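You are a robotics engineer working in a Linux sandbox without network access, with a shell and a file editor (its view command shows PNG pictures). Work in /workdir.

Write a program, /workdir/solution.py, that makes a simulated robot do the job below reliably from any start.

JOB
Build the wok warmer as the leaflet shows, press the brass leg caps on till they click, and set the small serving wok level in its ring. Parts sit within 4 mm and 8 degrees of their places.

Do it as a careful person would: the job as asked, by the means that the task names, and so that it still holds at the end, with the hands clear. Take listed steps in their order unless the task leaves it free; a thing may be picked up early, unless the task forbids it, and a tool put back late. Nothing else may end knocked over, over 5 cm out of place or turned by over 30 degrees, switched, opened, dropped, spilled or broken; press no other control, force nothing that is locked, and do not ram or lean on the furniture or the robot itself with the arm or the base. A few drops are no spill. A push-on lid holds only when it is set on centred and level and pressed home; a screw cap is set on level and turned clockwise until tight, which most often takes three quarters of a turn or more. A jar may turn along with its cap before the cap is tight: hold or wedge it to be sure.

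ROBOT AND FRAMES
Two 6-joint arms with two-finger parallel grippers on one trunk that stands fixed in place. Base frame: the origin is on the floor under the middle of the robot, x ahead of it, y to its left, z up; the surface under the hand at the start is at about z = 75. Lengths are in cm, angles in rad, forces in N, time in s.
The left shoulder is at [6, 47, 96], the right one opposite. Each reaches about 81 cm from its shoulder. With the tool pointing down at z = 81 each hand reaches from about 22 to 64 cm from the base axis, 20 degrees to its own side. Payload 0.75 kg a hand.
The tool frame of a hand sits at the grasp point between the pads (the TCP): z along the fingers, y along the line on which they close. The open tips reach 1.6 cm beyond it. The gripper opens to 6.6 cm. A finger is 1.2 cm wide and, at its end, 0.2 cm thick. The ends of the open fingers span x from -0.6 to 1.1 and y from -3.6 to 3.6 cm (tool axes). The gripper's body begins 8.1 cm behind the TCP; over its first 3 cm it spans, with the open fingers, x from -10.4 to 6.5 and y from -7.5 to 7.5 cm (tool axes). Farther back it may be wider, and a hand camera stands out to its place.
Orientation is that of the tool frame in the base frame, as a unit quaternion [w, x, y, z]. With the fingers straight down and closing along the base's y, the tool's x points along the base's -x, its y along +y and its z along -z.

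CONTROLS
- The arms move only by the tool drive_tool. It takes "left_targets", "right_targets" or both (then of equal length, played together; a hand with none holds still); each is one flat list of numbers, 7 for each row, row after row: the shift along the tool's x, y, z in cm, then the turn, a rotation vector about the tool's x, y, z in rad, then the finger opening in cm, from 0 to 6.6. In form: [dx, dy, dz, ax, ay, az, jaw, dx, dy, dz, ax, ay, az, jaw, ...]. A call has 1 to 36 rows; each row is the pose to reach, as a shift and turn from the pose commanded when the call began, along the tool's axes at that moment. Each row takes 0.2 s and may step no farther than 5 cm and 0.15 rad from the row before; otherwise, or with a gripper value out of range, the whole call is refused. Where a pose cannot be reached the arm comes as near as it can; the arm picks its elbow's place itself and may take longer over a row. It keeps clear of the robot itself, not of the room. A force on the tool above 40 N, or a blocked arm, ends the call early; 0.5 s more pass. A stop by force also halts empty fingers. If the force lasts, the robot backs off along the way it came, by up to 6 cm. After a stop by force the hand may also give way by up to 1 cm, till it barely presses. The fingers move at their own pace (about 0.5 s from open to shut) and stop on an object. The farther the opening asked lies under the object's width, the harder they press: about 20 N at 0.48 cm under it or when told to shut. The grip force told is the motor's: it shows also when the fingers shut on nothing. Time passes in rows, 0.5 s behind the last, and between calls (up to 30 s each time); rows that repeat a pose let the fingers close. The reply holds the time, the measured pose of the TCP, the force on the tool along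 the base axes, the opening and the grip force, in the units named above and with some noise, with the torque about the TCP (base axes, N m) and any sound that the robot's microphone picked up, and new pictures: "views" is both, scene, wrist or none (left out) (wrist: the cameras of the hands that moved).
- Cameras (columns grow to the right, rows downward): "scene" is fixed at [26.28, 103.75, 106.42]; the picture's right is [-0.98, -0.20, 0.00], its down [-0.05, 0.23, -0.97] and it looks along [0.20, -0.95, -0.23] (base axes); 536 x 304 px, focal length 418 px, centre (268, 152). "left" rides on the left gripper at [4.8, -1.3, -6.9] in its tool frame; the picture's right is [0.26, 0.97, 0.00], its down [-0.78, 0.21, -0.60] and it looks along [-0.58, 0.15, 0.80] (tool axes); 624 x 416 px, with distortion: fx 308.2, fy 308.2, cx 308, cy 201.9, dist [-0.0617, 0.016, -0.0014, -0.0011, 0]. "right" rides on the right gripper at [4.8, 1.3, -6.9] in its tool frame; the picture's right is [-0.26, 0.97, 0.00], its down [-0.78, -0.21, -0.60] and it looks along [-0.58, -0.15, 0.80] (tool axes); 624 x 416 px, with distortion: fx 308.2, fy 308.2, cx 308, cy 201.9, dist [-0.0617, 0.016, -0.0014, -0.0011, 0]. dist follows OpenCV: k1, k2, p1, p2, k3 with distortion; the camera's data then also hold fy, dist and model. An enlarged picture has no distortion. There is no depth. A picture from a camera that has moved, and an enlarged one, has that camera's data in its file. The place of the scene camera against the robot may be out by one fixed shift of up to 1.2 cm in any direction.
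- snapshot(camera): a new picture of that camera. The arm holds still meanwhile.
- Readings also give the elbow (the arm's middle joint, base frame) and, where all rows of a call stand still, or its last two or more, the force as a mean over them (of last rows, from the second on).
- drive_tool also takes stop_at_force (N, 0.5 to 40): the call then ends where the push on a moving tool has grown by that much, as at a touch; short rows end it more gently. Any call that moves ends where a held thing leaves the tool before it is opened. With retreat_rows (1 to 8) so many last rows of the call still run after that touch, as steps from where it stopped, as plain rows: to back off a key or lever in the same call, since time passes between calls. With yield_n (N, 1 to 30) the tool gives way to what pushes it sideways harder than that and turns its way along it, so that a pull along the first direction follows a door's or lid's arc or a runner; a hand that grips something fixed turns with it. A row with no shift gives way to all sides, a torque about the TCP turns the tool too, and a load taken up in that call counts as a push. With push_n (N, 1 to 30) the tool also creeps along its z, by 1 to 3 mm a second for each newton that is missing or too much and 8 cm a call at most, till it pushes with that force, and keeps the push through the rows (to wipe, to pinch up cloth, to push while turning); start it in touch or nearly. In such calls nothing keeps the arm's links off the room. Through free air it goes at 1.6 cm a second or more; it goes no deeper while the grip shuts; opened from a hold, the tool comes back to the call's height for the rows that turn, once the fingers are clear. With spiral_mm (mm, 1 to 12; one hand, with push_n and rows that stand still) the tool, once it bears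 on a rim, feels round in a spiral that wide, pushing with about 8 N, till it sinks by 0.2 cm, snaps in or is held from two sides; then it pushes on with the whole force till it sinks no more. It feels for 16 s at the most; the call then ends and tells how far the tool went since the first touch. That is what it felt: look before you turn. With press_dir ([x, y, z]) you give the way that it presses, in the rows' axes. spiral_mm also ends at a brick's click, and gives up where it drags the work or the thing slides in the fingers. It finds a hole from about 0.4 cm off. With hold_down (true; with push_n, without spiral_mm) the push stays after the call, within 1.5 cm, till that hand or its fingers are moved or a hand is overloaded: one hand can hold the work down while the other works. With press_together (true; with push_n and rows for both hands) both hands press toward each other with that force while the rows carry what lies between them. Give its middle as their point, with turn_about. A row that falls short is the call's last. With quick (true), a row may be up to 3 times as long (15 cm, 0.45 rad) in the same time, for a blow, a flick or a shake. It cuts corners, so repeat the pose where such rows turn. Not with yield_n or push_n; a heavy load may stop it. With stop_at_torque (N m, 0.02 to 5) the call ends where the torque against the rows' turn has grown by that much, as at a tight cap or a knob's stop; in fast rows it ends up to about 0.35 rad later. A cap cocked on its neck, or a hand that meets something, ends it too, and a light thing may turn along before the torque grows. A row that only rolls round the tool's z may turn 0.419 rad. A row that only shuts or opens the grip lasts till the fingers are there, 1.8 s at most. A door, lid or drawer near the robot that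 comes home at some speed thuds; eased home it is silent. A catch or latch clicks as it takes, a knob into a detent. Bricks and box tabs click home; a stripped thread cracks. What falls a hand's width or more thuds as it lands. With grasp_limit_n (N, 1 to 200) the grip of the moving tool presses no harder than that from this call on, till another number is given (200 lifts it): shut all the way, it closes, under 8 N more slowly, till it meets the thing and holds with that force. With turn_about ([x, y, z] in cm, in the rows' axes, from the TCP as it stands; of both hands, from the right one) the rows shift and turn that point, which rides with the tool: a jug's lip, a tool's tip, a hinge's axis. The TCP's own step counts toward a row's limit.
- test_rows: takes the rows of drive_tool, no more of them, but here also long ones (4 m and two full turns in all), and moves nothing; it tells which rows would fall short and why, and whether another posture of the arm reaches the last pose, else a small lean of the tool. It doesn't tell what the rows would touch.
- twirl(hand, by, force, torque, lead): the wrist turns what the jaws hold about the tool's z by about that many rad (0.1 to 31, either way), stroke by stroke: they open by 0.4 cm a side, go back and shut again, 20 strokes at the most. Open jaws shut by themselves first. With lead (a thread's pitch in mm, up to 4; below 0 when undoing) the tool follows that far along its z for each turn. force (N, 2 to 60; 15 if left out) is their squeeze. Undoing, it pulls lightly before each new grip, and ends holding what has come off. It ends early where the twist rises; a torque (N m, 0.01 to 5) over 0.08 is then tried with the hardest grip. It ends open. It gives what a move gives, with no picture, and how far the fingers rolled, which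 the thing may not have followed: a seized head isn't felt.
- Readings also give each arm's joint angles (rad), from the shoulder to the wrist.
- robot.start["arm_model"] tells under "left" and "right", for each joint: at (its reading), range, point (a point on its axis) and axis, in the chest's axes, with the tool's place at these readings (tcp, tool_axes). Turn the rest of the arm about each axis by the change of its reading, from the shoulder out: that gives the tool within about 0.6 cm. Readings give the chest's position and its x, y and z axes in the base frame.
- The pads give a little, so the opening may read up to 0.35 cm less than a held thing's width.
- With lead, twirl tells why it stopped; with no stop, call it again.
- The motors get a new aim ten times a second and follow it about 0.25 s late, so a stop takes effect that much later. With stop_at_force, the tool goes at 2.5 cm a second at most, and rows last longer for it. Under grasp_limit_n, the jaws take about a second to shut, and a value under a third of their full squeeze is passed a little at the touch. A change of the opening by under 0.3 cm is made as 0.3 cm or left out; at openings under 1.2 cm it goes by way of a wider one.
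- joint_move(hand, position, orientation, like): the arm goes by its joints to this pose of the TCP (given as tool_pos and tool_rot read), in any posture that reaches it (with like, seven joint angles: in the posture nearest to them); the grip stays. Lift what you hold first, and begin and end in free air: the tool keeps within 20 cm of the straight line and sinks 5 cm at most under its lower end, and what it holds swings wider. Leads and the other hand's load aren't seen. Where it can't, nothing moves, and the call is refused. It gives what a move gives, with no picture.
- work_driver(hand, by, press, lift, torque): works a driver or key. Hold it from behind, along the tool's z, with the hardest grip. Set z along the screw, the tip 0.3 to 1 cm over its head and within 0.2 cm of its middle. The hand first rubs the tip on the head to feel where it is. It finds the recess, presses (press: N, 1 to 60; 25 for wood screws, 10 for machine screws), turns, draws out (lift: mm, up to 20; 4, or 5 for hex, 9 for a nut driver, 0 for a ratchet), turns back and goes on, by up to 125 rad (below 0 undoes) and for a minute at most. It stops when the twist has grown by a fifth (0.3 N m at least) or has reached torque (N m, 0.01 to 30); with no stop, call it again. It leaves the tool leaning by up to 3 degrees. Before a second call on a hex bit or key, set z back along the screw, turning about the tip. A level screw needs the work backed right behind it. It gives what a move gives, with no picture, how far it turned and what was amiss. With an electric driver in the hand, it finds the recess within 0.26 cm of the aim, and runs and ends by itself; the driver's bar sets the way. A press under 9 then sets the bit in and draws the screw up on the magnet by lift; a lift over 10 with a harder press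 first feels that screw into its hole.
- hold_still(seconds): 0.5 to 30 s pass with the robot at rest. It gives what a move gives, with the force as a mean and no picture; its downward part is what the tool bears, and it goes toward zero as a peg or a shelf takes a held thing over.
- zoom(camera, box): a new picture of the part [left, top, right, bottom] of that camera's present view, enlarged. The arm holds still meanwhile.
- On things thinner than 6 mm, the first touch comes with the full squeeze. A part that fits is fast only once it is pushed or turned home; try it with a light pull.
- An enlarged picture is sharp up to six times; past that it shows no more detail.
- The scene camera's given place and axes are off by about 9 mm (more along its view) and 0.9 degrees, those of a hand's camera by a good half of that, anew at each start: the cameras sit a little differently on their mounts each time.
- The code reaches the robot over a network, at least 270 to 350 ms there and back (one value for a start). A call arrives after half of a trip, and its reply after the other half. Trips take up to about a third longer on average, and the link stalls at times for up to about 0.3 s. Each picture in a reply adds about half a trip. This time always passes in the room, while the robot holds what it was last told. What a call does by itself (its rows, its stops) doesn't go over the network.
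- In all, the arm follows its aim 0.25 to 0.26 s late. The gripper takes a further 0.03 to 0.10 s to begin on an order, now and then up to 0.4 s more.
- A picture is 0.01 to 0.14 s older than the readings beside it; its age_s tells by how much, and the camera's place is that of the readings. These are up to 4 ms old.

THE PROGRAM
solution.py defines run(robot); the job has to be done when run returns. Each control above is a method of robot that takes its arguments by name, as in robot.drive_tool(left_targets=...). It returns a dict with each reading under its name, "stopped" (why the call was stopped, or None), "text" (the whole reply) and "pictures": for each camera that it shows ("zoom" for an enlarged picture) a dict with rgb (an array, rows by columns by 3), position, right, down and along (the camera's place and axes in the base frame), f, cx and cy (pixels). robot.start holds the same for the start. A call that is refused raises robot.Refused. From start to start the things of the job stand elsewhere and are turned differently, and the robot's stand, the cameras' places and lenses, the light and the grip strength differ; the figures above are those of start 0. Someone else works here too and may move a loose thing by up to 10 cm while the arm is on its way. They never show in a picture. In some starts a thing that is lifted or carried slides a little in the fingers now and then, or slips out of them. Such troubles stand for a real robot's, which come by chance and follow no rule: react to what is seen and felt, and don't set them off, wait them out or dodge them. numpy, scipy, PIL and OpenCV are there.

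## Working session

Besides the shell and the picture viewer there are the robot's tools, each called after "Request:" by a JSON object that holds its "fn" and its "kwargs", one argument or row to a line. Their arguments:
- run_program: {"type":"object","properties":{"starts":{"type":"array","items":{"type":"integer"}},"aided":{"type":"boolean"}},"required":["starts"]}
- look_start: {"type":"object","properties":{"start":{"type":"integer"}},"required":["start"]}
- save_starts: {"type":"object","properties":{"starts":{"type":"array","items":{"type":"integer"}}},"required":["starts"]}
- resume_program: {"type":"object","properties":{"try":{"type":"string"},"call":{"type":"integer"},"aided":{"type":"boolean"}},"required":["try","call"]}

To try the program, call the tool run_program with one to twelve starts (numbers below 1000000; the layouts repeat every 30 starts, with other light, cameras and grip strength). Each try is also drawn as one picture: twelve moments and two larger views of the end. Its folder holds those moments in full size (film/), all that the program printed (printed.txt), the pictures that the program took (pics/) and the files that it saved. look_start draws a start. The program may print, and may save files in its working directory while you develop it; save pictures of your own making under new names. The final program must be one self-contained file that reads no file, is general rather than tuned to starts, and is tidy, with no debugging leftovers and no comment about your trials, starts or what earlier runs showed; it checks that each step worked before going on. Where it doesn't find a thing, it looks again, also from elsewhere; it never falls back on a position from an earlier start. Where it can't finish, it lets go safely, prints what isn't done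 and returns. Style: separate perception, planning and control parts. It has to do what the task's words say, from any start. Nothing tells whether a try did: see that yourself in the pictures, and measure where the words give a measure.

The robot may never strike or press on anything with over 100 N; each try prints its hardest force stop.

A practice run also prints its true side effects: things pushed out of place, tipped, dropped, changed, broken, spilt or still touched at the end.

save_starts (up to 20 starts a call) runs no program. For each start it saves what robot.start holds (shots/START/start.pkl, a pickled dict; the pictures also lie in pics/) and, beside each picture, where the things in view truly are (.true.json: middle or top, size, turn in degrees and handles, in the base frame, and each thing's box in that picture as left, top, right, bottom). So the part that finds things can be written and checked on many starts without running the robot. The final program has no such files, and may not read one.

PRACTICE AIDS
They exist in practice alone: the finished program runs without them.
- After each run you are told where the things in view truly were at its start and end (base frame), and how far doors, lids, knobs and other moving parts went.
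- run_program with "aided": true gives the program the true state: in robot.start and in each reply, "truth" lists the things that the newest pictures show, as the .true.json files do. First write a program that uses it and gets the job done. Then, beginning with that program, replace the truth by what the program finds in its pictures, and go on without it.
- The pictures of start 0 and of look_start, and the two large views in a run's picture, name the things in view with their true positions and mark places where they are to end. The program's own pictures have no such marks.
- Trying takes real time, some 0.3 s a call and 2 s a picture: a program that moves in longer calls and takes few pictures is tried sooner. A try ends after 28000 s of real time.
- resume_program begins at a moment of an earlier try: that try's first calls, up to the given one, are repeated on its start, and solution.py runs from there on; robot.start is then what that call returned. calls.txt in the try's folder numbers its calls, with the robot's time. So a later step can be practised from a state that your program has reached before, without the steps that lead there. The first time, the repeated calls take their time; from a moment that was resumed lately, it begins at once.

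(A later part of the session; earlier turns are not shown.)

```bash
cd /workdir; cat src/40_shapes.py
```

```text
# ----------------------------------------------------------------------------
# The parts' shapes. Each has its origin in the middle of its underside, z up
# ----------------------------------------------------------------------------

# Directions in (log red, log green, log blue) in which a material differs from its surroundings.
ANY = np.zeros(3)
DARK = -np.ones(3) / 3
BRASS = np.array([0.8, 0.0, -0.8])
BLUE = np.array([-0.6, 0.0, 0.6])
GREEN = np.array([-1.0, 1.0, 0.0])
WOOD = np.array([1.0, 0.0, -1.0])


def edges(points, tangents, outward, tint):
    """Rows of 12 numbers: points of an edge, its direction, its outer side and the tint of its inner side."""
    return np.hstack([points, tangents, *(np.broadcast_to(a, points.shape) for a in (outward, tint))])


def moved_edges(T, rows):
    return edges(apply(T, rows[:, :3]), rows[:, 3:6] @ T[:3, :3].T, rows[:, 6:9] @ T[:3, :3].T, rows[:, 9:])


class Shape:
    """A rigid thing as cameras and hands meet it. It is the same after each `FOLD`th part of a turn about z."""

    FOLD = 1

    def __init__(self, name, solids, tint):
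        self.name, self.solids, self.tint = name, solids, tint
        self.symmetries = turns_about_z(self.FOLD)
        self.cloud = np.vstack([apply(place, solid.surface(0.45)) for place, solid in solids])
        self.height = self.cloud[:, 2].max()
        self.middle = np.array([0.0, 0.0, self.height / 2])
        self.size = np.linalg.norm(self.cloud - self.middle, axis=1).max()
        self.spacing = 0.1 + self.size / 25  # of the points on its edges
        self.cell = 0.28 + self.size / 45  # of the grid on which it is looked for
        self.faint = 0.1 if tint.any() else 0.04  # a contrast that only half counts as an edge of it

    def resting(self, turned):
        """The shape turned like this, lying on z = 0 with its middle over the origin."""
        middle = apply(turned, self.middle)
        return shift(-middle[0], -middle[1], -apply(turned, self.cloud)[:, 2].min()) @ turned

    def lying(self, count=12, tilt=np.pi / 2):
        return [self.resting(turned @ turn_x(tilt)) for turned in turns_about_z(count)]

    def standing(self):
        return [np.eye(4)]

    def restings(self):
        """The ways in which it may come to rest on a flat floor."""
        return self.standing() + [self.resting(turn_x(np.pi))] + self.lying()

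    def leanings(self):
        """The ways in which it may come to rest on or against something."""
        return self.restings() + self.slanting(0.4, 0.8, 1.2, 1.95, 2.35, 2.75)

    def slanting(self, *tilts):
        return [T for tilt in tilts for T in self.lying(int(np.sin(tilt) * (9 + 2.2 * self.size)) + 3, tilt)]

    def lookalikes(self):
        """Moves about its middle that are hard to tell apart from afar."""
        return [np.eye(4)]


class Turned(Shape):
    FOLD = 24

    def __init__(self, name, tint, *profile):
        self.body = Lathe(*profile)
        self.radius = self.body.starts[:, 0].max()
        super().__init__(name, [(np.eye(4), self.body)], tint)

    def lookalikes(self):
        return [np.eye(4), turn_x(np.pi)]

    def outline(self, eye):
        points, tangents, normals, contour = self.body.outline(eye, self.spacing)
        return edges(points, tangents, normals, contour[:, None] * self.tint)


class Leg(Turned):
    def restings(self):
        return self.standing() + self.lying(36)

    def leanings(self):
        return self.lying(14, 0.42) + self.lying(22, 0.7) + self.lying(28, 1.0) + self.lying(34, 1.3) + self.lying(36)

    def lookalikes(self):
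        return super().lookalikes() + [shift(z=-1.6) @ turn_x(np.pi), shift(z=-1.3), shift(z=1.3)]


class Cell(Turned):
    DOT = 0.825

    def outline(self, eye):
        dot = edges(*circle(self.DOT, 16, (0, 0, self.height)), -BLUE)
        return np.vstack([super().outline(eye), dot[:len(dot) * int(eye[2] > self.height)]])


class Cap(Turned):
    def lookalikes(self):
        tilts = ((0, 1), (0.5, 6), (1.05, 9), (np.pi / 2, 12), (2.1, 9), (2.6, 6), (np.pi, 1))
        return [turned @ turn_x(tilt) for tilt, count in tilts for turned in turns_about_z(count)]


class Ring(Turned):
    FOLD, HOLE = 4, 0.435

    def standing(self):
        """Flat, or on battens."""
        return [shift(z=z) @ turn_z(a) for z in (0, 1.2) for a in np.arange(4) * np.pi / 8]

    restings = standing

    def leanings(self):
        return [np.eye(4)] + self.slanting(0.2, 0.4, 0.6, 0.8, 1.05)

    def lookalikes(self):
        return turns_about_z(32)[:8]

    def outline(self, eye):
        face = self.height if eye[2] > self.height else 0.0
        holes = [edges(*circle(self.HOLE, 14, (x, y, face)), ANY) for x, y in Base.SOCKETS]
        return np.vstack([super().outline(eye), *holes])


class Wok(Turned):
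    """The handles lie along x."""

    HANDLE = np.array([[7.75, -2.3, 4.77], [10.2, -2.1, 5.85], [11.0, -1.4, 5.87],
                       [11.0, 1.4, 5.87], [10.2, 2.1, 5.85], [7.75, 2.3, 4.77]])
    RIVETS = grid((-7.72, 7.72), (-2.33, 2.33), (4.96,))
    FOLD, WIRE, RIVET = 2, 0.18, 0.115

    def standing(self):
        return [turn_z(a) for a in np.arange(10) * np.pi / 10]

    restings = lookalikes = standing
    leanings = Ring.leanings

    def outline(self, eye):
        found = []
        for side in (-1, 1):
            for a, b in zip(self.HANDLE[:-1] * (side, 1, 1), self.HANDLE[1:] * (side, 1, 1)):
                points, tangents = segment(a, b, int(np.linalg.norm(b - a) / 0.4))
                across = unit(np.cross(tangents, eye - points))
                found += [edges(points + s * self.WIRE * across, tangents, s * across, ANY) for s in (-1, 1)]
        wires = np.vstack(found)
        found = [super().outline(eye), wires[~self.body.hides(eye, wires[:, :3])]]
        for rivet in self.RIVETS[~self.body.hides(eye, self.RIVETS * (0.96, 0.96, 1))]:
            found.append(moved_edges(frame(rivet, eye - rivet), edges(*circle(self.RIVET, 12), -DARK)))
        return np.vstack(found)


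class Plate(Shape):
    """It stands in the x-z plane."""

    HALF_WIDTH, HALF_THICK, HEIGHT, CORNER, HOLE = 3.5, 0.15, 5.6, 0.5, 0.28
    FOLD, HOLES = 2, grid((-2.0, 0.0, 2.0), (0.0,), (2.0, 3.6))

    def __init__(self):
        body = box((-self.HALF_WIDTH, self.HALF_WIDTH), (-self.HALF_THICK, self.HALF_THICK), (0, self.HEIGHT))
        super().__init__("wind plate", [(np.eye(4), body)], GREEN)
        inner = np.array([self.HALF_WIDTH, 0, self.HEIGHT / 2]) - (self.CORNER, 0, self.CORNER)
        rounded = circle(1, 12)[0][:, [0, 2, 1]]
        anchors, outward = [np.sign(rounded) * inner], [rounded]
        for out, along in (((1, 0, 0), (0, 0, 1)), ((0, 0, 1), (1, 0, 0))):
            for side in (np.array(out), -np.array(out)):
                anchors.append(segment((side - along) * inner, (side + along) * inner, 18)[0])
                outward.append(np.tile(side, (18, 1)))
        self.outward = np.vstack(outward)
        self.border = self.middle + np.vstack(anchors) + self.CORNER * self.outward

    def restings(self):
        return self.lying(24)[:12] + self.lying(24, 0)[:12]

    def leanings(self):
        return [self.resting(turned @ turn_x(tilt) @ on_edge) for turned in turns_about_z(20) for tilt in (0.3, 0.65, 1.0, 1.3)
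                for on_edge in (np.eye(4), turn_y(np.pi / 2))] + self.lying(24)[:12]

    def outline(self, eye):
        face = np.array([0.0, np.copysign(1, eye[1]), 0.0])
        near, tangents = self.HALF_THICK * face, np.cross(self.outward, face)
        facing = ((eye - self.border) * self.outward).sum(1) > 0
        found = [edges(self.border - near, tangents, self.outward - face, GREEN)[facing],
                 edges(self.border + near, tangents, self.outward + face, ~facing[:, None] * GREEN)]
        for hole in self.HOLES:
            points, tangents, outward = (a[:, [0, 2, 1]] for a in circle(self.HOLE, 10))
            sharp = (outward @ (eye - hole) > 0) & (unit(eye - hole) @ face > 0.6)
            found.append(edges(points + near + hole, tangents, outward, -GREEN)[sharp])
        return np.vstack(found)


class Base(Shape):
    """The slots lie toward +x, +y and -x; the side toward -y is open. The outline is the same on all four sides."""

    RADIUS, FLOOR, BEVELS = 9.8, 1.0, (0.215, 0.935)
    SOCKETS = grid((-5.5, 5.5), (-5.5, 5.5))
    SOCKET = (0.735, 1.12, FLOOR, 2.2)
    SEAT = (2.985, 3.27, FLOOR, 1.59)
    SIDES = turns_about_z(4) @ shift(5.8) @ turn_z(np.pi / 2)
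    SLOTS, OPEN = SIDES[:3], 3
    SLOT_LENGTH, SLOT_MOUTH, SLOT_WIDTH, SLOT_TOP = 3.89, 0.35, 0.605, 2.05

    def __init__(self, detailed=True):
        disc = Lathe((0, 0), (self.RADIUS, 0), (self.RADIUS, self.FLOOR), (0, self.FLOOR))
        wall = box((-self.SLOT_LENGTH, self.SLOT_LENGTH), (self.SLOT_MOUTH, self.SLOT_WIDTH), (self.FLOOR, self.SLOT_TOP))
        solids = [(np.eye(4), disc), (np.eye(4), tube(*self.SEAT))]
        solids += [(shift(x, y), tube(*self.SOCKET)) for x, y in self.SOCKETS]
        solids += [(slot @ turn_z(a), wall) for slot in self.SLOTS for a in (0, np.pi)]
        super().__init__("base", solids, DARK)
        found = []
        for centre, (inner, outer, _, top), count in [((0, 0), self.SEAT, 36)] + [(c, self.SOCKET, 14) for c in self.SOCKETS]:
            found += [edges(*circle(outer, count, (*centre, top)), -DARK), edges(*circle(inner, count, (*centre, top - 0.07)), DARK)]
        for slot in self.SIDES:
            for offset, tint in ((self.SLOT_WIDTH, -DARK), (self.SLOT_MOUTH, DARK)):
                for side in (-1, 1):
                    ends = apply(slot, [(x, side * offset, self.SLOT_TOP) for x in (-3.2, 3.2)])
                    found.append(edges(*segment(*ends, 8), side * slot[:3, 1], tint))
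        self.details = np.vstack(found) if detailed else np.zeros((0, 12))

    def outline(self, eye):
        points, tangents, outward = circle(self.RADIUS, 100)
        points[:, 2] = np.where(((eye - points) * outward).sum(1) > 0, *self.BEVELS)
        return np.vstack([edges(points, tangents, outward, DARK), self.details])


class Board(Shape):
    """A wooden board with racks on it; its length lies along x."""

    THICKNESS, RACK_TOP = 0.9, 2.1

    def __init__(self, name, length, width, racks):
        self.half = np.array([length, width]) / 2
        super().__init__(name, [(np.eye(4), box((-length / 2, length / 2), (-width / 2, width / 2), (0, self.THICKNESS)))]
                         + racks, WOOD)
        on_edge = (np.abs(self.cloud[:, :2]) > self.half - 0.01).any(1)
        self.cloud = self.cloud[self.cloud[:, 2] > self.THICKNESS + np.where(on_edge, -0.01, 0.01)]
        self.solids, self.faint = racks, 0.03

    def standing(self):
        return [turn_z(a) for a in np.linspace(-0.18, 0.18, 7)]

    def outline(self, eye):
        corners = np.array([(-1, -1, 0), (1, -1, 0), (1, 1, 0), (-1, 1, 0)]) * (*self.half, 0)
        found = []
        for a, b in zip(corners, np.roll(corners, -1, 0)):
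            points, tangents = segment(a, b, 30)
            outward = np.cross(tangents[0], UP)
            found.append(edges(points + UP * self.THICKNESS * (outward @ (eye - a) < 0), tangents, outward, WOOD))
        return np.vstack(found)


class Assembly:
    """Shapes at fixed poses, as one shape for the cameras. Only the landmarks among them lend it their edges."""

    def __init__(self, members, landmarks):
        self.members, self.landmarks = members, landmarks

    def outline(self, eye):
        found = []
        for k, (place, shape) in enumerate(self.members):
            if shape in self.landmarks:
                rows = moved_edges(place, shape.outline(apply(inverse(place), eye)))
                others = [solid for T, other in self.members[:k] + self.members[k + 1:] for solid in moved(T, other.solids)]
                found.append(rows[~hidden(others, eye, rows[:, :3])])
        return np.vstack(found)


def rack(half_length, half_width):
    return box((-half_length, half_length), (-half_width, half_width), (Board.THICKNESS, Board.RACK_TOP))


def tube(inner, outer, bottom, top):
    return Lathe((inner, bottom), (outer, bottom), (outer, top), (inner, top))


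BASE = Base()
RIM = Base(detailed=False)
PLATE = Plate()
HOLDER = Turned("burner holder", ANY, (0, 0), (2.75, 0), (2.845, 0.1), (2.845, 2.6), (2.71, 2.6), (2.565, 2.4), (2.565, 0.3), (0, 0.3))
CELL = Cell("fuel cell", BLUE, (0, 0), (2.4, 0), (2.47, 0.1), (2.44, 3.4), (0, 3.4))
COLLAR = Turned("flame collar", BRASS, (2.72, 0), (2.84, 0), (2.84, 1.035), (2.69, 1.2), (0.99, 1.2), (0.99, 0.88), (2.57, 0.88), (2.57, 0.15))
LEG = Leg("leg", ANY, (0, 0), (0.58, 0), (0.7, 0.12), (0.7, 7.8), (0.35, 7.8), (0.35, 9.0), (0.175, 9.4), (0, 9.4))
CAP = Cap("leg cap", BRASS, (0.49, 0), (0.8, 0), (0.8, 1.09), (0.69, 1.26), (0.5, 1.36), (0, 1.39), (0, 1.1), (0.4, 1.1), (0.4, 0.15))
RING = Ring("wok ring", DARK, (5.2, 0), (8.9, 0), (8.9, 0.55), (5.2, 0.55))
WOK = Wok("wok", ANY, (0, 0), (3.3, 0), (5.08, 0.8), (6.25, 1.8), (7.2, 3.0), (7.9, 4.2), (8.32, 5.39),
          (7.65, 4.3), (6.95, 3.15), (6.0, 2.0), (4.88, 1.03), (3.2, 0.28), (0, 0.28))

RACKS = {PLATE: [shift(5, y, Board.THICKNESS) for y in (-7, 0, 7)], LEG: [shift(14, y, Board.THICKNESS) for y in (-9, -3, 3, 9)]}
PARTS_BOARD = Board("parts board", 35, 27, [(shift(*T[:2, 3]), rack(4.0, 0.6)) for T in RACKS[PLATE]]
                    + [(T, tube(0.78, 1.15, 0, Board.RACK_TOP - Board.THICKNESS)) for T in RACKS[LEG]])
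WOK_BOARD = Board("wok board", 39, 25, [(shift(-10, y), rack(8.9, 0.5)) for y in (-3.2, 3.2)])
```

```bash
cd /workdir; cat src/50_vision.py src/52_search.py
```

```text
# ----------------------------------------------------------------------------
# Vision: pictures, and fitting a shape's edges to them
# ----------------------------------------------------------------------------

class View:
    """A picture with the true pose of its camera and the solids of the hands that may be in the way."""

    def __init__(self, picture, camera, fingers, other_hand, margin):
        self.rgb = picture["rgb"]
        self.size = np.array(self.rgb.shape[1::-1])
        self.focal = picture["f"]
        self.centre = np.array([picture["cx"], picture["cy"]]) - 0.5
        self.distortion = np.array(picture.get("dist", np.zeros(5)), float)
        self.camera, self.fingers, self.other_hand, self.margin = camera, fingers, other_hand, margin
        self.play = np.zeros((6, 0))  # twists about the eye by which all in this picture may be off
        self.blurs = {}

    def correct(self, change):
        self.camera, self.fingers = change @ self.camera, moved(change, self.fingers)

    def play_of(self, shape, T):
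        """Twists by which a shape at T may seem off in this view alone; a wrong size shifts it along the line of sight."""
        deeper = (0.005 + 0.035 / shape.size) * (apply(T, shape.middle) - self.eye)
        return np.c_[transfer(self.eye, T[:3, 3]) @ self.play, np.r_[deeper, 0, 0, 0]]

    @property
    def hands(self):
        return self.fingers + self.other_hand

    @property
    def eye(self):
        return self.camera[:3, 3]

    def colours(self, blur=0.8):
        """Logarithms of red, green and blue."""
        if blur not in self.blurs:
            self.blurs[blur] = np.log(cv2.GaussianBlur(self.rgb.astype(np.float32), (0, 0), blur) + 20)
        return self.blurs[blur]

    def slopes(self, blur):
        """How the colours fall off rightward and downward."""
        if ("slopes", blur) not in self.blurs:
            self.blurs["slopes", blur] = [cv2.Sobel(self.colours(blur), -1, *order, scale=-blur / 8) for order in ((1, 0), (0, 1))]
        return self.blurs["slopes", blur]

    def project(self, points):
        """Pixels of points; those beside or behind the camera land far outside the picture."""
        local = (points - self.eye) @ self.camera[:3, :3]
        depth = np.maximum(local[..., 2], 1e-3)
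        x, y = np.clip(local[..., 0] / depth, -1.6, 1.6), np.clip(local[..., 1] / depth, -1.6, 1.6)
        k1, k2, p1, p2, _ = self.distortion
        rr = x * x + y * y
        radial = 1 + rr * (k1 + rr * k2)
        return self.centre + self.focal * np.stack([x * radial + 2 * p1 * x * y + p2 * (rr + 2 * x * x),
                                                    y * radial + p1 * (rr + 2 * y * y) + 2 * p2 * x * y], -1)

    def rays(self, pixels):
        normalised = (np.asarray(pixels, float).reshape(-1, 1, 2) - self.centre) / self.focal
        xy = cv2.undistortPoints(normalised, np.eye(3), self.distortion)[:, 0]
        return unit(np.c_[xy, np.ones(len(xy))] @ self.camera[:3, :3].T)

    def on_level(self, pixels, height):
        rays = self.rays(pixels)
        return self.eye + rays * ((height - self.eye[2]) / np.minimum(rays[:, 2], -0.02))[:, None]

    def shows(self, points, solids=()):
        pixels = self.project(points)
        seen = ((pixels > 3) & (pixels < self.size - 4)).all(1)
        seen[seen] = ~hidden(self.hands, self.eye, points[seen], self.margin)
        seen[seen] = ~hidden(solids, self.eye, points[seen])
        return seen

    @cached_property
    def free_cells(self):
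        """For cells of 4 x 4 pixels, with a border round them, whether no hand covers them."""
        width, height = self.size // 4
        far = self.eye + 45 * self.rays(grid(np.arange(height), np.arange(width))[:, ::-1] * 4 + 1.5)
        covered = hidden(self.hands, self.eye, far, self.margin).reshape(height, width).astype(np.uint8)
        return np.pad(cv2.dilate(covered, np.ones((3, 3))) == 0, 1)

    def is_free(self, pixels):
        cells = np.clip(pixels / 4 + 1, 0, self.size // 4 + 1).astype(int)
        return self.free_cells[cells[..., 1], cells[..., 0]]


def sample(image, pixels):
    """Values of an image at a two-dimensional array of pixels."""
    return cv2.remap(image, pixels.astype(np.float32), None, cv2.INTER_LINEAR, borderMode=cv2.BORDER_REPLICATE)


class Outline:
    """The edge points of a shape at pose T that a view shows, and how they run in its picture."""

    def __init__(self, shape, T, view, solids=(), cropped=True):
        rows = moved_edges(T, shape.outline(apply(inverse(T), view.eye)))
        self.offered = len(rows)
        if cropped:
            rows = rows[view.shows(rows[:, :3], solids)]
        self.points, tangents, outward, self.tints = np.split(rows, 4, 1)
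        self.pixels = view.project(self.points)
        slopes = np.stack([view.project(self.points + 0.01 * axis) - self.pixels for axis in np.eye(3)], -1) / 0.01
        self.along = unit(np.einsum("nij,nj->ni", slopes, tangents))
        self.across = self.along[:, ::-1] * (1, -1)
        self.across *= np.where(np.einsum("ni,nij,nj->n", self.across, slopes, outward) < 0, -1, 1)[:, None]
        self.gradient = np.einsum("ni,nij->nj", self.across, slopes)


def contrast_of(change, tints):
    """How strongly changes of colour (points, samples, 3) speak for edges with these inner tints."""
    plain = np.hypot(change.mean(-1), 2 * change.std(-1))
    return np.where(tints.any(1)[:, None], np.einsum("nsc,nc->ns", change, tints), plain)


class Matches(Outline):
    """For each visible edge point of a shape, the strongest edges of a view that lie across from it."""

    STEPS = np.arange(-20, 21)
    KEPT, FAINT = 4, 0.012

    def __init__(self, shape, T, twists, spread, view, solids):
        super().__init__(shape, T, view, solids)
        self.by_twist = np.hstack([self.gradient, np.cross(self.points - T[:3, 3], self.gradient)])
        self.jacobian = self.by_twist @ twists
        self.doubt = spread * np.linalg.norm(self.jacobian, axis=1)
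        self.tolerance = np.maximum(0.7, 0.02 * np.linalg.norm(self.gradient, axis=1))
        self.offsets = self.strengths = np.zeros((0, self.KEPT))
        if len(self.points):
            self.search(view)

    def search(self, view):
        step = np.clip((2.5 * self.doubt + 2 * self.tolerance) / 19, 0.5, 4.0)
        blur = 0.8 * 2 ** int(np.log2(max(np.median(step) / 0.7, 1)))
        lines = self.pixels[:, None] + (step[:, None] * self.STEPS)[..., None] * self.across[:, None]
        colours = np.mean([sample(view.colours(blur), lines + k * blur * self.along[:, None]) for k in (-3, -1.5, 0, 1.5, 3)], 0)
        contrast = contrast_of((colours[:, :-2] - colours[:, 2:]) * (blur / 1.6 / step)[:, None, None], self.tints)
        steepness = contrast * np.exp(1.2 * colours[:, 1:-1].mean(-1))  # in logarithms an edge would lean to its dark side
        before, middle, after = steepness[:, :-2], steepness[:, 1:-1], steepness[:, 2:]
        peaks = np.where((middle > before) & (middle >= after), np.maximum(contrast[:, 1:-1], 0), 0)
        exact = self.STEPS[2:-2] + 0.5 * (before - after) / np.minimum(before - 2 * middle + after, -1e-9)
        nearness = np.exp(-0.5 * (step[:, None] * self.STEPS[2:-2] / (2 * self.doubt + 3 * self.tolerance)[:, None]) ** 2)
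        best = np.argsort(-peaks * nearness, 1)[:, :self.KEPT]
        peaks = np.take_along_axis(peaks, best, 1)
        self.offsets = np.take_along_axis(np.clip(exact, -20, 20), best, 1) * step[:, None]
        self.strengths = peaks ** 2 / (peaks ** 2 + self.FAINT ** 2) * (0.7 + 0.3 * peaks / (peaks.max(1, keepdims=True) + 1e-9))


@dataclass
class Fit:
    pose: np.ndarray
    support: float  # share of the visible edges that the pictures bear out
    seen: float  # share of the edges that the best view shows
    information: np.ndarray  # about a twist of the pose
    count: int = 1  # of the visible edge points


def best_of(fits):
    return max(fits, key=lambda fit: fit.support + 0.2 * np.log(fit.count))


def fit_shape(shape, views, guess, twists, solids=()):
    """The pose near `guess` at which the shape's edges meet those of the views.

    The columns of `twists` are the ways in which the guess may be off by one standard deviation;
    `solids` may hide the shape.
    """
    random = np.random.default_rng(0)
    ways = [np.hstack([twists] + [other.play_of(shape, guess) * (other is view) for other in views if other.play.size])
            for view in views]
    count = ways[0].shape[1]
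    state = np.zeros(count)
    for spread, tries in ((1.0, 40), (0.3, 16), (0.06, 4)):
        poses = [twisted(guess, way @ state) for way in ways]
        matches = [Matches(shape, T, transfer(guess[:3, 3], T[:3, 3]) @ way, spread, view, solids)
                   for T, way, view in zip(poses, ways, views)]
        J, doubt, tolerance, offsets, strengths, by_twist = (
            np.concatenate([getattr(m, name) for m in matches])
            for name in ("jacobian", "doubt", "tolerance", "offsets", "strengths", "by_twist"))
        if len(J) < 12:
            return Fit(guess, 0.0, 0.0, np.zeros((6, 6)))
        products = (J[:, :, None] * J[:, None]).reshape(len(J), -1)
        steps = random.normal(size=(tries, count)) * spread * (np.arange(tries) > 0)[:, None]
        for softness in (0.45, 0.35, 0.25, 0.17, 0.1, 0.05, 0.02, 0, 0, 0):
            width = np.hypot(softness * doubt, tolerance)
            closeness = strengths * np.exp(-0.5 * ((offsets - (steps @ J.T)[..., None]) / width[:, None]) ** 2)
            weights = 0.3 * closeness / (closeness.sum(-1, keepdims=True) + 0.3) / width[:, None] ** 2
            normal = (weights.sum(-1) @ products).reshape(-1, count, count) + np.eye(count)
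            steps = np.linalg.solve(normal, ((weights * offsets).sum(-1) @ J - state)[..., None])[..., 0]
        support = closeness.max(-1)
        best = np.argmax(0.3 * support.sum(1) - 0.5 * ((state + steps) ** 2).sum(1))
        state = state + steps[best]
    return Fit(twisted(guess, twists @ state[:twists.shape[1]]), support[best].mean(), max(len(m.pixels) / m.offered for m in matches),
               by_twist.T @ (weights[best].sum(-1)[:, None] * by_twist), len(J))
# ----------------------------------------------------------------------------
# Perception: sweeping a shape over the table to find where it may lie
# ----------------------------------------------------------------------------

def edge_evidence(shape, T, view, shifts):
    """For the shape at T moved by each of the shifts: how clearly the view has edges along its outline, and the share of it in sight."""
    outline = Outline(shape, T, view, cropped=False)
    some = slice(None, None, outline.offered // 36 + 1)
    pixels = view.project(outline.points[some, None] + shifts)
    rightward, downward = (sample(slope, pixels) for slope in view.slopes(5 * shape.cell))
    across, along = (contrast_of(rightward * way[some, None, :1] + downward * way[some, None, 1:], outline.tints[some])
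                     for way in (outline.across, outline.along))
    clear, shown = (across - np.abs(along)) / (np.abs(across) + np.abs(along) + shape.faint), view.is_free(pixels)
    return (clear * shown).mean(0), shown.mean(0)


def pale_evidence(shape, T, view, shifts):
    """The like for a fallen leg: it shines paler than what lies on both sides of it, and no farther than it is long."""
    points = apply(T, grid((0,), (0,), np.r_[-1.6, 10.6, np.linspace(0.4, 7.4, 8)]))[:, None] + shifts
    aside = 1.25 * unit(np.cross(T[:3, 2], view.eye - points))
    left, middle, right = (sample(view.colours(1.6), view.project(points + k * aside)).min(-1) for k in (-1, 0, 1))
    shown = view.is_free(view.project(points))
    paler = np.clip((middle - np.maximum(left, right)) / 0.2, -0.3, 1) * shown
    return paler[2:].mean(0) - 0.3 * np.maximum(paler[:2], 0).sum(0), shown[2:].mean(0)


def is_fallen_leg(shape, T):
    return shape is LEG and tilt_of(T) > 0.6


def unevenness(view, T, radius):
    """How far the brightness of a round face at T departs from a smooth shading; 0 if the view hardly shows its underside."""
    local = grid(*[np.linspace(-radius, radius, 17)] * 2, (0,))
    local = local[(level_distance(local, (0, 0)) < radius) & view.shows(apply(T, local))]
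    if len(local) < 80 or unit(view.eye - T[:3, 3]) @ T[:3, 2] > -0.4:
        return 0.0
    terms = np.array([local[:, 0] ** i * local[:, 1] ** j for i in range(3) for j in range(3 - i)]).T
    brightness = sample(view.colours(1.6), view.project(apply(T, local))[None])[0].mean(1)
    return np.std(brightness - terms @ np.linalg.lstsq(terms, brightness, rcond=None)[0])


def is_belied(shape, T, views):
    """Whether the faces of a shape at T look other than they should, however well its edges fit."""
    if is_fallen_leg(shape, T):
        return max(pale_evidence(shape, T, view, np.zeros((1, 3)))[0] for view in views) < 0.3
    return shape is HOLDER and max(unevenness(view, T, 2.3) for view in views) > 0.053


def sweep(shape, resting, views, places):
    """How well the views bear out the shape, lying as `resting` on each of the places; from 0 to about 1."""
    evidence = pale_evidence if is_fallen_leg(shape, resting) else edge_evidence
    total, weight = np.zeros(len(places)), np.full(len(places), 0.6)
    tiles = np.unique(places[:, :2] // 10, axis=0, return_inverse=True)[1].ravel()
    for view in views:
        centres = view.project(places + apply(resting, shape.middle))
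        in_view = (np.abs(centres - view.size / 2) < view.size / 2 + 6 * shape.size).all(1)
        for tile in np.unique(tiles[in_view]):
            here = np.flatnonzero(tiles == tile)
            middle = places[here].mean(0)
            clear, shown = evidence(shape, pose(middle) @ resting, view, places[here] - middle)
            nearness = 25 / max(np.linalg.norm(middle - view.eye), 20)
            total[here] += nearness * clear
            weight[here] += nearness * shown
    return total / weight


def suspect(shape, views, restings, places, apart, count):
    """The spots, so far apart, at which the views most suggest the shape: for each, how much, and its likeliest poses.

    For each resting there is an array of places; these arrays differ in height alone.
    """
    scores = np.array([sweep(shape, resting, views, here) for resting, here in zip(restings, places)])
    best, found = scores.max(0), []
    while len(found) < count and best.max(initial=0) > 0.11:
        k = best.argmax()
        likely = np.argsort(-scores[:, k])[:10 if shape in (RING, WOK) else 3]
        found.append((best[k], [pose(places[i][k]) @ restings[i] for i in likely]))
        best[level_distance(places[0], places[0][k]) < apart] = 0
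    return found
```

```bash
cd /workdir; cat src/55_calibration.py src/60_control.py
```

```text
# ----------------------------------------------------------------------------
# Perception: finding the base, and calibrating both arms on it
# ----------------------------------------------------------------------------

TABLE = 75.0


class Map:
    """A level patch of the work area as a picture from above."""

    def __init__(self, x_range, y_range, cell):
        self.cell = cell
        xs, ys = np.arange(*x_range, cell), np.arange(*y_range, cell)
        self.xy = grid(xs, ys).reshape(len(xs), len(ys), 2)

    def points(self, height):
        return np.dstack([self.xy, np.full(self.xy.shape[:2], height)])

    def read(self, view, height):
        """The view's colours at this height, and where the view shows them."""
        pixels = view.project(self.points(height))
        return sample(view.colours(), pixels), view.is_free(pixels)

    def annulus(self, inner, outer):
        reach = np.arange(-int(outer / self.cell), int(outer / self.cell) + 1) * self.cell
        radii = np.hypot(reach[:, None], reach)
        return ((radii >= inner) & (radii <= outer)).astype(np.float32)

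    def mean(self, values, valid, kernel):
        """Means of the valid values under a kernel, and the share of it that they fill."""
        total, count = (cv2.filter2D(a.astype(np.float32), -1, kernel, borderType=cv2.BORDER_CONSTANT)
                        for a in (values * valid, valid))
        return total / np.maximum(count, 0.5), count / kernel.sum()

    def peaks(self, score, apart, count, least):
        score, found = score.copy(), []
        while len(found) < count and score.max() > least:
            found.append(self.xy.reshape(-1, 2)[score.argmax()])
            score[np.linalg.norm(self.xy - found[-1], axis=-1) < apart] = -np.inf
        return found


def on_table(x, y, yaw=0.0, height=0.0):
    return shift(x, y, TABLE + height) @ turn_z(yaw)


def levelled(T):
    return on_table(*T[:2, 3], yaw_of(T))


def quarter_near(T, other):
    """The quarter turn of T that is turned most like the other pose."""
    return max(T @ turns_about_z(4), key=lambda turned: turned[:3, 0] @ other[:3, 0])


def relief(view, T, solids):
    """For each side of the base at T, how uneven the picture is where a slot would be; NaN where that is hidden."""
    across = grid(np.linspace(-3.2, 3.2, 16), np.linspace(-0.7, 0.7, 5), (Base.SLOT_TOP,))
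    found = np.full(4, np.nan)
    for k, points in enumerate(apply(T @ Base.SIDES, across)):
        shown = view.shows(points, solids).reshape(-1, 5).all(1)
        brightness = sample(view.colours(), view.project(points).reshape(-1, 5, 2)).mean(-1)
        if shown.sum() > 3:
            found[k] = np.median(np.abs(np.diff(brightness[shown], 2)).max(1))
    return found


def find_base(view, assembly, yaw, tilt=0.05):
    """Fits of the base, turned near to `yaw`, to the dark discs in a view whose camera may be turned wrong by `tilt`."""
    area = Map((15, 80), (-35, 50), 0.4)
    colours, valid = area.read(view, TABLE + 1)
    brightness = colours.mean(-1)
    disc, filled = area.mean(brightness, valid, area.annulus(0, 8.5))
    around, _ = area.mean(brightness, valid, area.annulus(11, 13))
    fits = []
    for x, y in area.peaks((around - disc) * (filled > 0.6), 10, 3, 0.2):
        T = on_table(x, y)
        T = fit_shape(RIM, [view], T, freedom(0.5, 0) + freedom((0, 0, 25 * tilt), (tilt, tilt, 0))).pose
        doubt = freedom((0.2, 0.2, 0.3), (tilt / 2, tilt / 2, 0.1))
        fits.append(best_of([fit_shape(assembly, [view], T @ turn_z(yaw + a), doubt) for a in np.arange(-3, 4) * np.pi / 14]))
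    return fits


class Calibration:
    """Fits the errors of both arms to all that their cameras have seen of the base.

    The unknowns are 18 errors for each arm and x, y and yaw of each place that the base has had.
    """

    UNMODELLED = np.array([0.03, 0.03, 0.03, 0.0015, 0.0015, 0.0015])

    def __init__(self, chains):
        self.chains = list(chains)
        self.state = np.zeros(36)
        self.prior = np.tile(1 / Kinematics.ERROR_SPREAD, 2)
        self.covariance = np.diag(self.prior ** -2.0)
        self.sightings = []

    def base_pose(self, index=None):
        index = len(self.state) - 3 if index is None else index
        return on_table(*self.state[index:index + 3])

    def new_place(self, T):
        self.state = np.r_[self.state, T[:2, 3], yaw_of(T)]
        self.prior = np.r_[self.prior, np.zeros(3)]
        self.covariance = np.pad(self.covariance, (0, 3))

    def jacobian(self, chain, q, index):
        J = np.zeros((6, len(self.state)))
        first = 18 * self.chains.index(chain)
        J[:, first:first + 18] = chain.error_jacobian(q, self.base_pose(index)[:3, 3])
        J[[0, 1, 5], index + np.arange(3)] = -1
        return J

    def doubt(self, chain, q):
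        """Twists by which the base may seem to be off in a picture taken at these joint readings."""
        J = self.jacobian(chain, q, len(self.state) - 3)
        return np.linalg.cholesky(J @ self.covariance @ J.T + np.diag(9 * self.UNMODELLED ** 2))

    def add(self, chain, q, fit):
        """Takes in a sighting. One that the errors can't explain means that the base has moved."""
        if any(sighting[0] is chain for sighting in self.sightings):
            seen = quarter_near(fit.pose, self.base_pose())
            surprise = np.linalg.norm(np.linalg.solve(self.doubt(chain, q), difference(seen, self.base_pose())))
        else:
            surprise = np.inf
        if surprise > 6:
            seen = fit.pose
            self.new_place(seen)
        spread = np.linalg.inv(fit.information + 1e-3 * np.eye(6)) + np.diag(self.UNMODELLED ** 2)
        whitening = np.linalg.inv(np.linalg.cholesky(spread))
        self.sightings.append((chain, q, inverse(chain.camera(q)) @ seen, whitening, len(self.state) - 3))
        self.solve()
        return surprise

    def solve(self):
        for round_ in range(5):
            rows, misses = [np.diag(self.prior)], [self.prior * self.state]
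            for chain, q, seen, whitening, index in self.sightings:
                miss = whitening @ difference(chain.camera(q) @ seen, self.base_pose(index))
                weight = (1 + (round_ > 1) * (miss @ miss) / 16) ** -0.5
                rows.append(weight * whitening @ self.jacobian(chain, q, index))
                misses.append(weight * miss)
            A = np.vstack(rows)
            self.covariance = np.linalg.inv(A.T @ A)
            self.state = self.state - self.covariance @ A.T @ np.concatenate(misses)
            for k, chain in enumerate(self.chains):
                chain.set_errors(self.state[18 * k:18 * k + 18])
# ----------------------------------------------------------------------------
# Control: moving soft, rubbing joints to where they are wanted
# ----------------------------------------------------------------------------

class Trouble(Exception):
    """A step did not go as planned and has to be looked at afresh."""


class Arm:
    """One arm. `aim` is what the motors are told; friction leaves each joint a `BAND` behind it."""

    BAND = np.array([3.0, 13.0, 7.5, 3.0, 3.5, 3.0]) * 1e-3
    STIFFNESS = np.array([43.0, 265.0, 227.0, 10.4, 37.0, 10.4]) * 100  # N cm per rad

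    def __init__(self, rig, side):
        self.rig, self.side = rig, side
        self.chain = Kinematics(side, rig.robot.start)
        self.first_picture = rig.robot.start["pictures"][side]
        self.read(rig.robot.start)
        self.aim, self.way = self.q.copy(), np.zeros(6)
        self.jaw = Hand.WIDEST

    def read(self, reply):
        self.q = self.chain.joints_of_reply(reply)
        self.opening = reply[self.side + "_width"]
        self.force = np.array(reply.get(self.side + "_mean force", reply[self.side + "_wrist_force"]))

    @property
    def pose(self):
        return self.chain.tool(self.q)

    def rows_needed(self, a, b):
        step = difference(self.chain.forward(b), self.chain.forward(a))
        return max(np.linalg.norm(step[:3]) / 4.2, np.linalg.norm(step[3:]) / 0.115, np.abs(b - a).max() / 0.16)

    def send(self, aims, rests=1, **options):
        """Plays joint aims as rows of drive_tool; tells why it ended early, or None."""
        rows, last = [], self.aim
        for aim in aims:
            count = max(int(np.ceil(self.rows_needed(last, aim))), 1)
            rows += [last + (aim - last) * (k + 1) / count for k in range(count)]
            last = aim
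        rows += [last] * rests
        while rows:
            origin, targets = inverse(self.chain.forward(self.aim)), []
            for aim in rows[:36]:
                step = origin @ self.chain.forward(aim)
                if np.linalg.norm(rotation_vector(step)) > 2.0:
                    break
                targets.append([*step[:3, 3], *rotation_vector(step), self.jaw])
            reply = self.rig.call("drive_tool", **{self.side + "_targets": np.ravel(targets).tolist()}, **options)
            self.aim, rows = rows[len(targets) - 1], rows[len(targets):]
            if reply["stopped"] or "out of reach" in reply["text"]:
                self.aim, self.way = self.q.copy(), np.zeros(6)
                return reply["stopped"] or "out of reach"
        return None

    def follow(self, path, pace=1.0, rests=1, free=True, **options):
        """Takes the joints through `path`, leading each by its friction.

        `pace` is the share of the top speed, for all or for each point. After a `free` move, what is left
        between aim and joint is taken as the motors' own error, and the next move starts from it.
        """
        start, last, aim, aims = self.q, self.q, self.aim, []
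        for q, speed in zip(path, np.broadcast_to(pace, len(path))):
            moving = np.abs(q - last) > 0.0008
            self.way = np.where(moving, np.sign(q - last), self.way)
            count = max(int(np.ceil(self.rows_needed(last, q) / speed)), 1)
            aims += [np.where(moving, last + (q - last) * (k + 1) / count + self.way * self.BAND, aim) for k in range(count)]
            last, aim = np.where(moving, q, last), aims[-1]
        stopped = self.send(aims, rests, **options)
        if free and not stopped:
            slid = (np.abs(self.q - start) > 0.002) & (last != start)
            self.aim = np.where(slid, self.q + self.way * self.BAND, np.clip(self.aim, self.q - self.BAND, self.q + self.BAND))
        return stopped

    def move(self, path, pace=1.0, rests=1, **options):
        """Follows a path through free air."""
        stopped = self.follow(path, pace, rests, **options)
        miss = np.linalg.norm(self.pose[:3, 3] - self.chain.tool(path[-1])[:3, 3])
        if stopped or miss > 2.0:
            raise Trouble(f"the {self.side} arm did not arrive ({stopped or 'held back'})")

    def joints_near(self, T, point, lever):
        """Joints that bring a point of the hand to its place at pose T, turning no big joint back by a hair.

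        A wrong turn of the hand counts as much as the shift that it makes at the end of `lever`.
        """
        here = apply(self.pose, point)
        weights = np.repeat([1, lever], 3) / 0.02
        error = weights * np.r_[apply(T, point) - here, difference(T, self.pose)[3:]]
        J = weights[:, None] * self.chain.jacobian(self.q + self.chain.offsets, here)
        usable = np.ones(6, bool)
        for _ in range(3):
            step = np.linalg.lstsq(np.vstack([J * usable, np.eye(6) / 0.1]), np.r_[error, np.zeros(6)], rcond=None)[0]
            usable[:3] &= ~((step * self.way < 0) & (np.abs(step) < (0.003, 0.012, 0.012, 0, 0, 0)))[:3]
        return self.q + step * usable

    def creep(self, T, point, lever=3.3, free=True):
        """A short and exact move, too slow to set the arm swinging."""
        q = self.joints_near(T, point, lever)
        self.follow([q], pace=min(0.12, self.rows_needed(self.q, q) / 3.5 + 1e-6), rests=0, free=free)

    def settle(self, T, point, lever=3.3, within=0.09, blocked=np.inf):
        """Creeps until a point of the hand is at its place, unless it stays `blocked` far off; tells how far off it is."""
        for _ in range(3):
            self.creep(T, point, lever)
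            miss = np.linalg.norm(apply(self.pose, point) - apply(T, point))
            if not within < miss < blocked:
                break
        return miss

    def slide(self, T, pace=0.3):
        """A straight move."""
        poses = straight(self.pose, T)
        if self.chain.slack(poses).min() < -0.05:
            raise Trouble(f"the {self.side} arm can't reach so far")
        self.move(self.chain.joints(poses), pace, rests=0)

    def strain(self, force):
        """How far the aims have to lie beyond the joints for the hand to push with this force."""
        return force @ self.chain.jacobian(self.q, self.chain.forward(self.q)[:3, 3])[:3] / self.STIFFNESS

    def push(self, T, force, rows=3):
        """Holds the hand to the pose T while it pushes with a force."""
        aim = self.chain.joints(T) + self.strain(force)
        self.way = np.sign(aim - self.q)
        return self.send(np.linspace(self.aim, aim + self.way * self.BAND, rows + 1)[1:])

    def relax(self):
        """Stops pushing: no aim is left farther from its joint than friction holds."""
        eased = np.clip(self.aim, self.q - self.BAND, self.q + self.BAND)
        if np.abs(eased - self.aim).max() > 0.001:
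            self.send(np.linspace(self.aim, eased, 5)[1:])

    def grip(self, opening):
        self.jaw = float(np.clip(opening, 0, Hand.WIDEST))
        self.send([self.aim])


class Rig:
    """The robot: both arms and their cameras."""

    def __init__(self, robot):
        self.robot = robot
        self.left, self.right = Arm(self, "left"), Arm(self, "right")
        self.arms = (self.left, self.right)
        self.reply, self.clicks = robot.start, 0

    def other(self, arm):
        return self.right if arm is self.left else self.left

    def call(self, name, **arguments):
        self.reply = getattr(self.robot, name)(**arguments)
        self.clicks += any(sound in str(self.reply.get("heard")) for sound in ("snap", "click"))
        if "left_tool_pos" in self.reply:
            for arm in self.arms:
                arm.read(self.reply)
        return self.reply

    def view(self, arm, picture, margin):
        other = self.other(arm)
        return View(picture, arm.chain.camera(arm.q), moved(arm.pose, Hand.fingers(arm.opening)),
                    moved(other.pose, Hand.solids(other.opening)), margin)

    def look(self, arm, margin=0.08):
        arm.send([], rests=1, views="wrist")
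        return self.view(arm, self.reply["pictures"][arm.side], margin)

    def enlarge(self, arm, points, border):
        """A picture of just that part of the arm's view in which these points lie, with a border (cm) round them."""
        whole = self.view(arm, arm.first_picture, 0.0)
        pixels = np.clip(whole.project(points), 0, whole.size)
        half = np.ptp(pixels, axis=0) / 2 + whole.focal * border / np.linalg.norm(points.mean(0) - whole.eye)
        half = np.clip((half / whole.size).max(), 1 / 12, 1 / 2) * whole.size
        centre = np.clip((pixels.min(0) + pixels.max(0)) / 2, half, whole.size - half)
        picture = self.call("zoom", camera=arm.side, box=np.r_[centre - half, centre + half].astype(int).tolist())["pictures"]["zoom"]
        view = self.view(arm, picture, 0.08)
        swing = inverse(arm.chain.forward(arm.q) @ arm.chain.given_mount) @ given_camera_pose(picture)
        view.camera = view.camera @ pose(rotation=swing[:3, :3])
        return view
```

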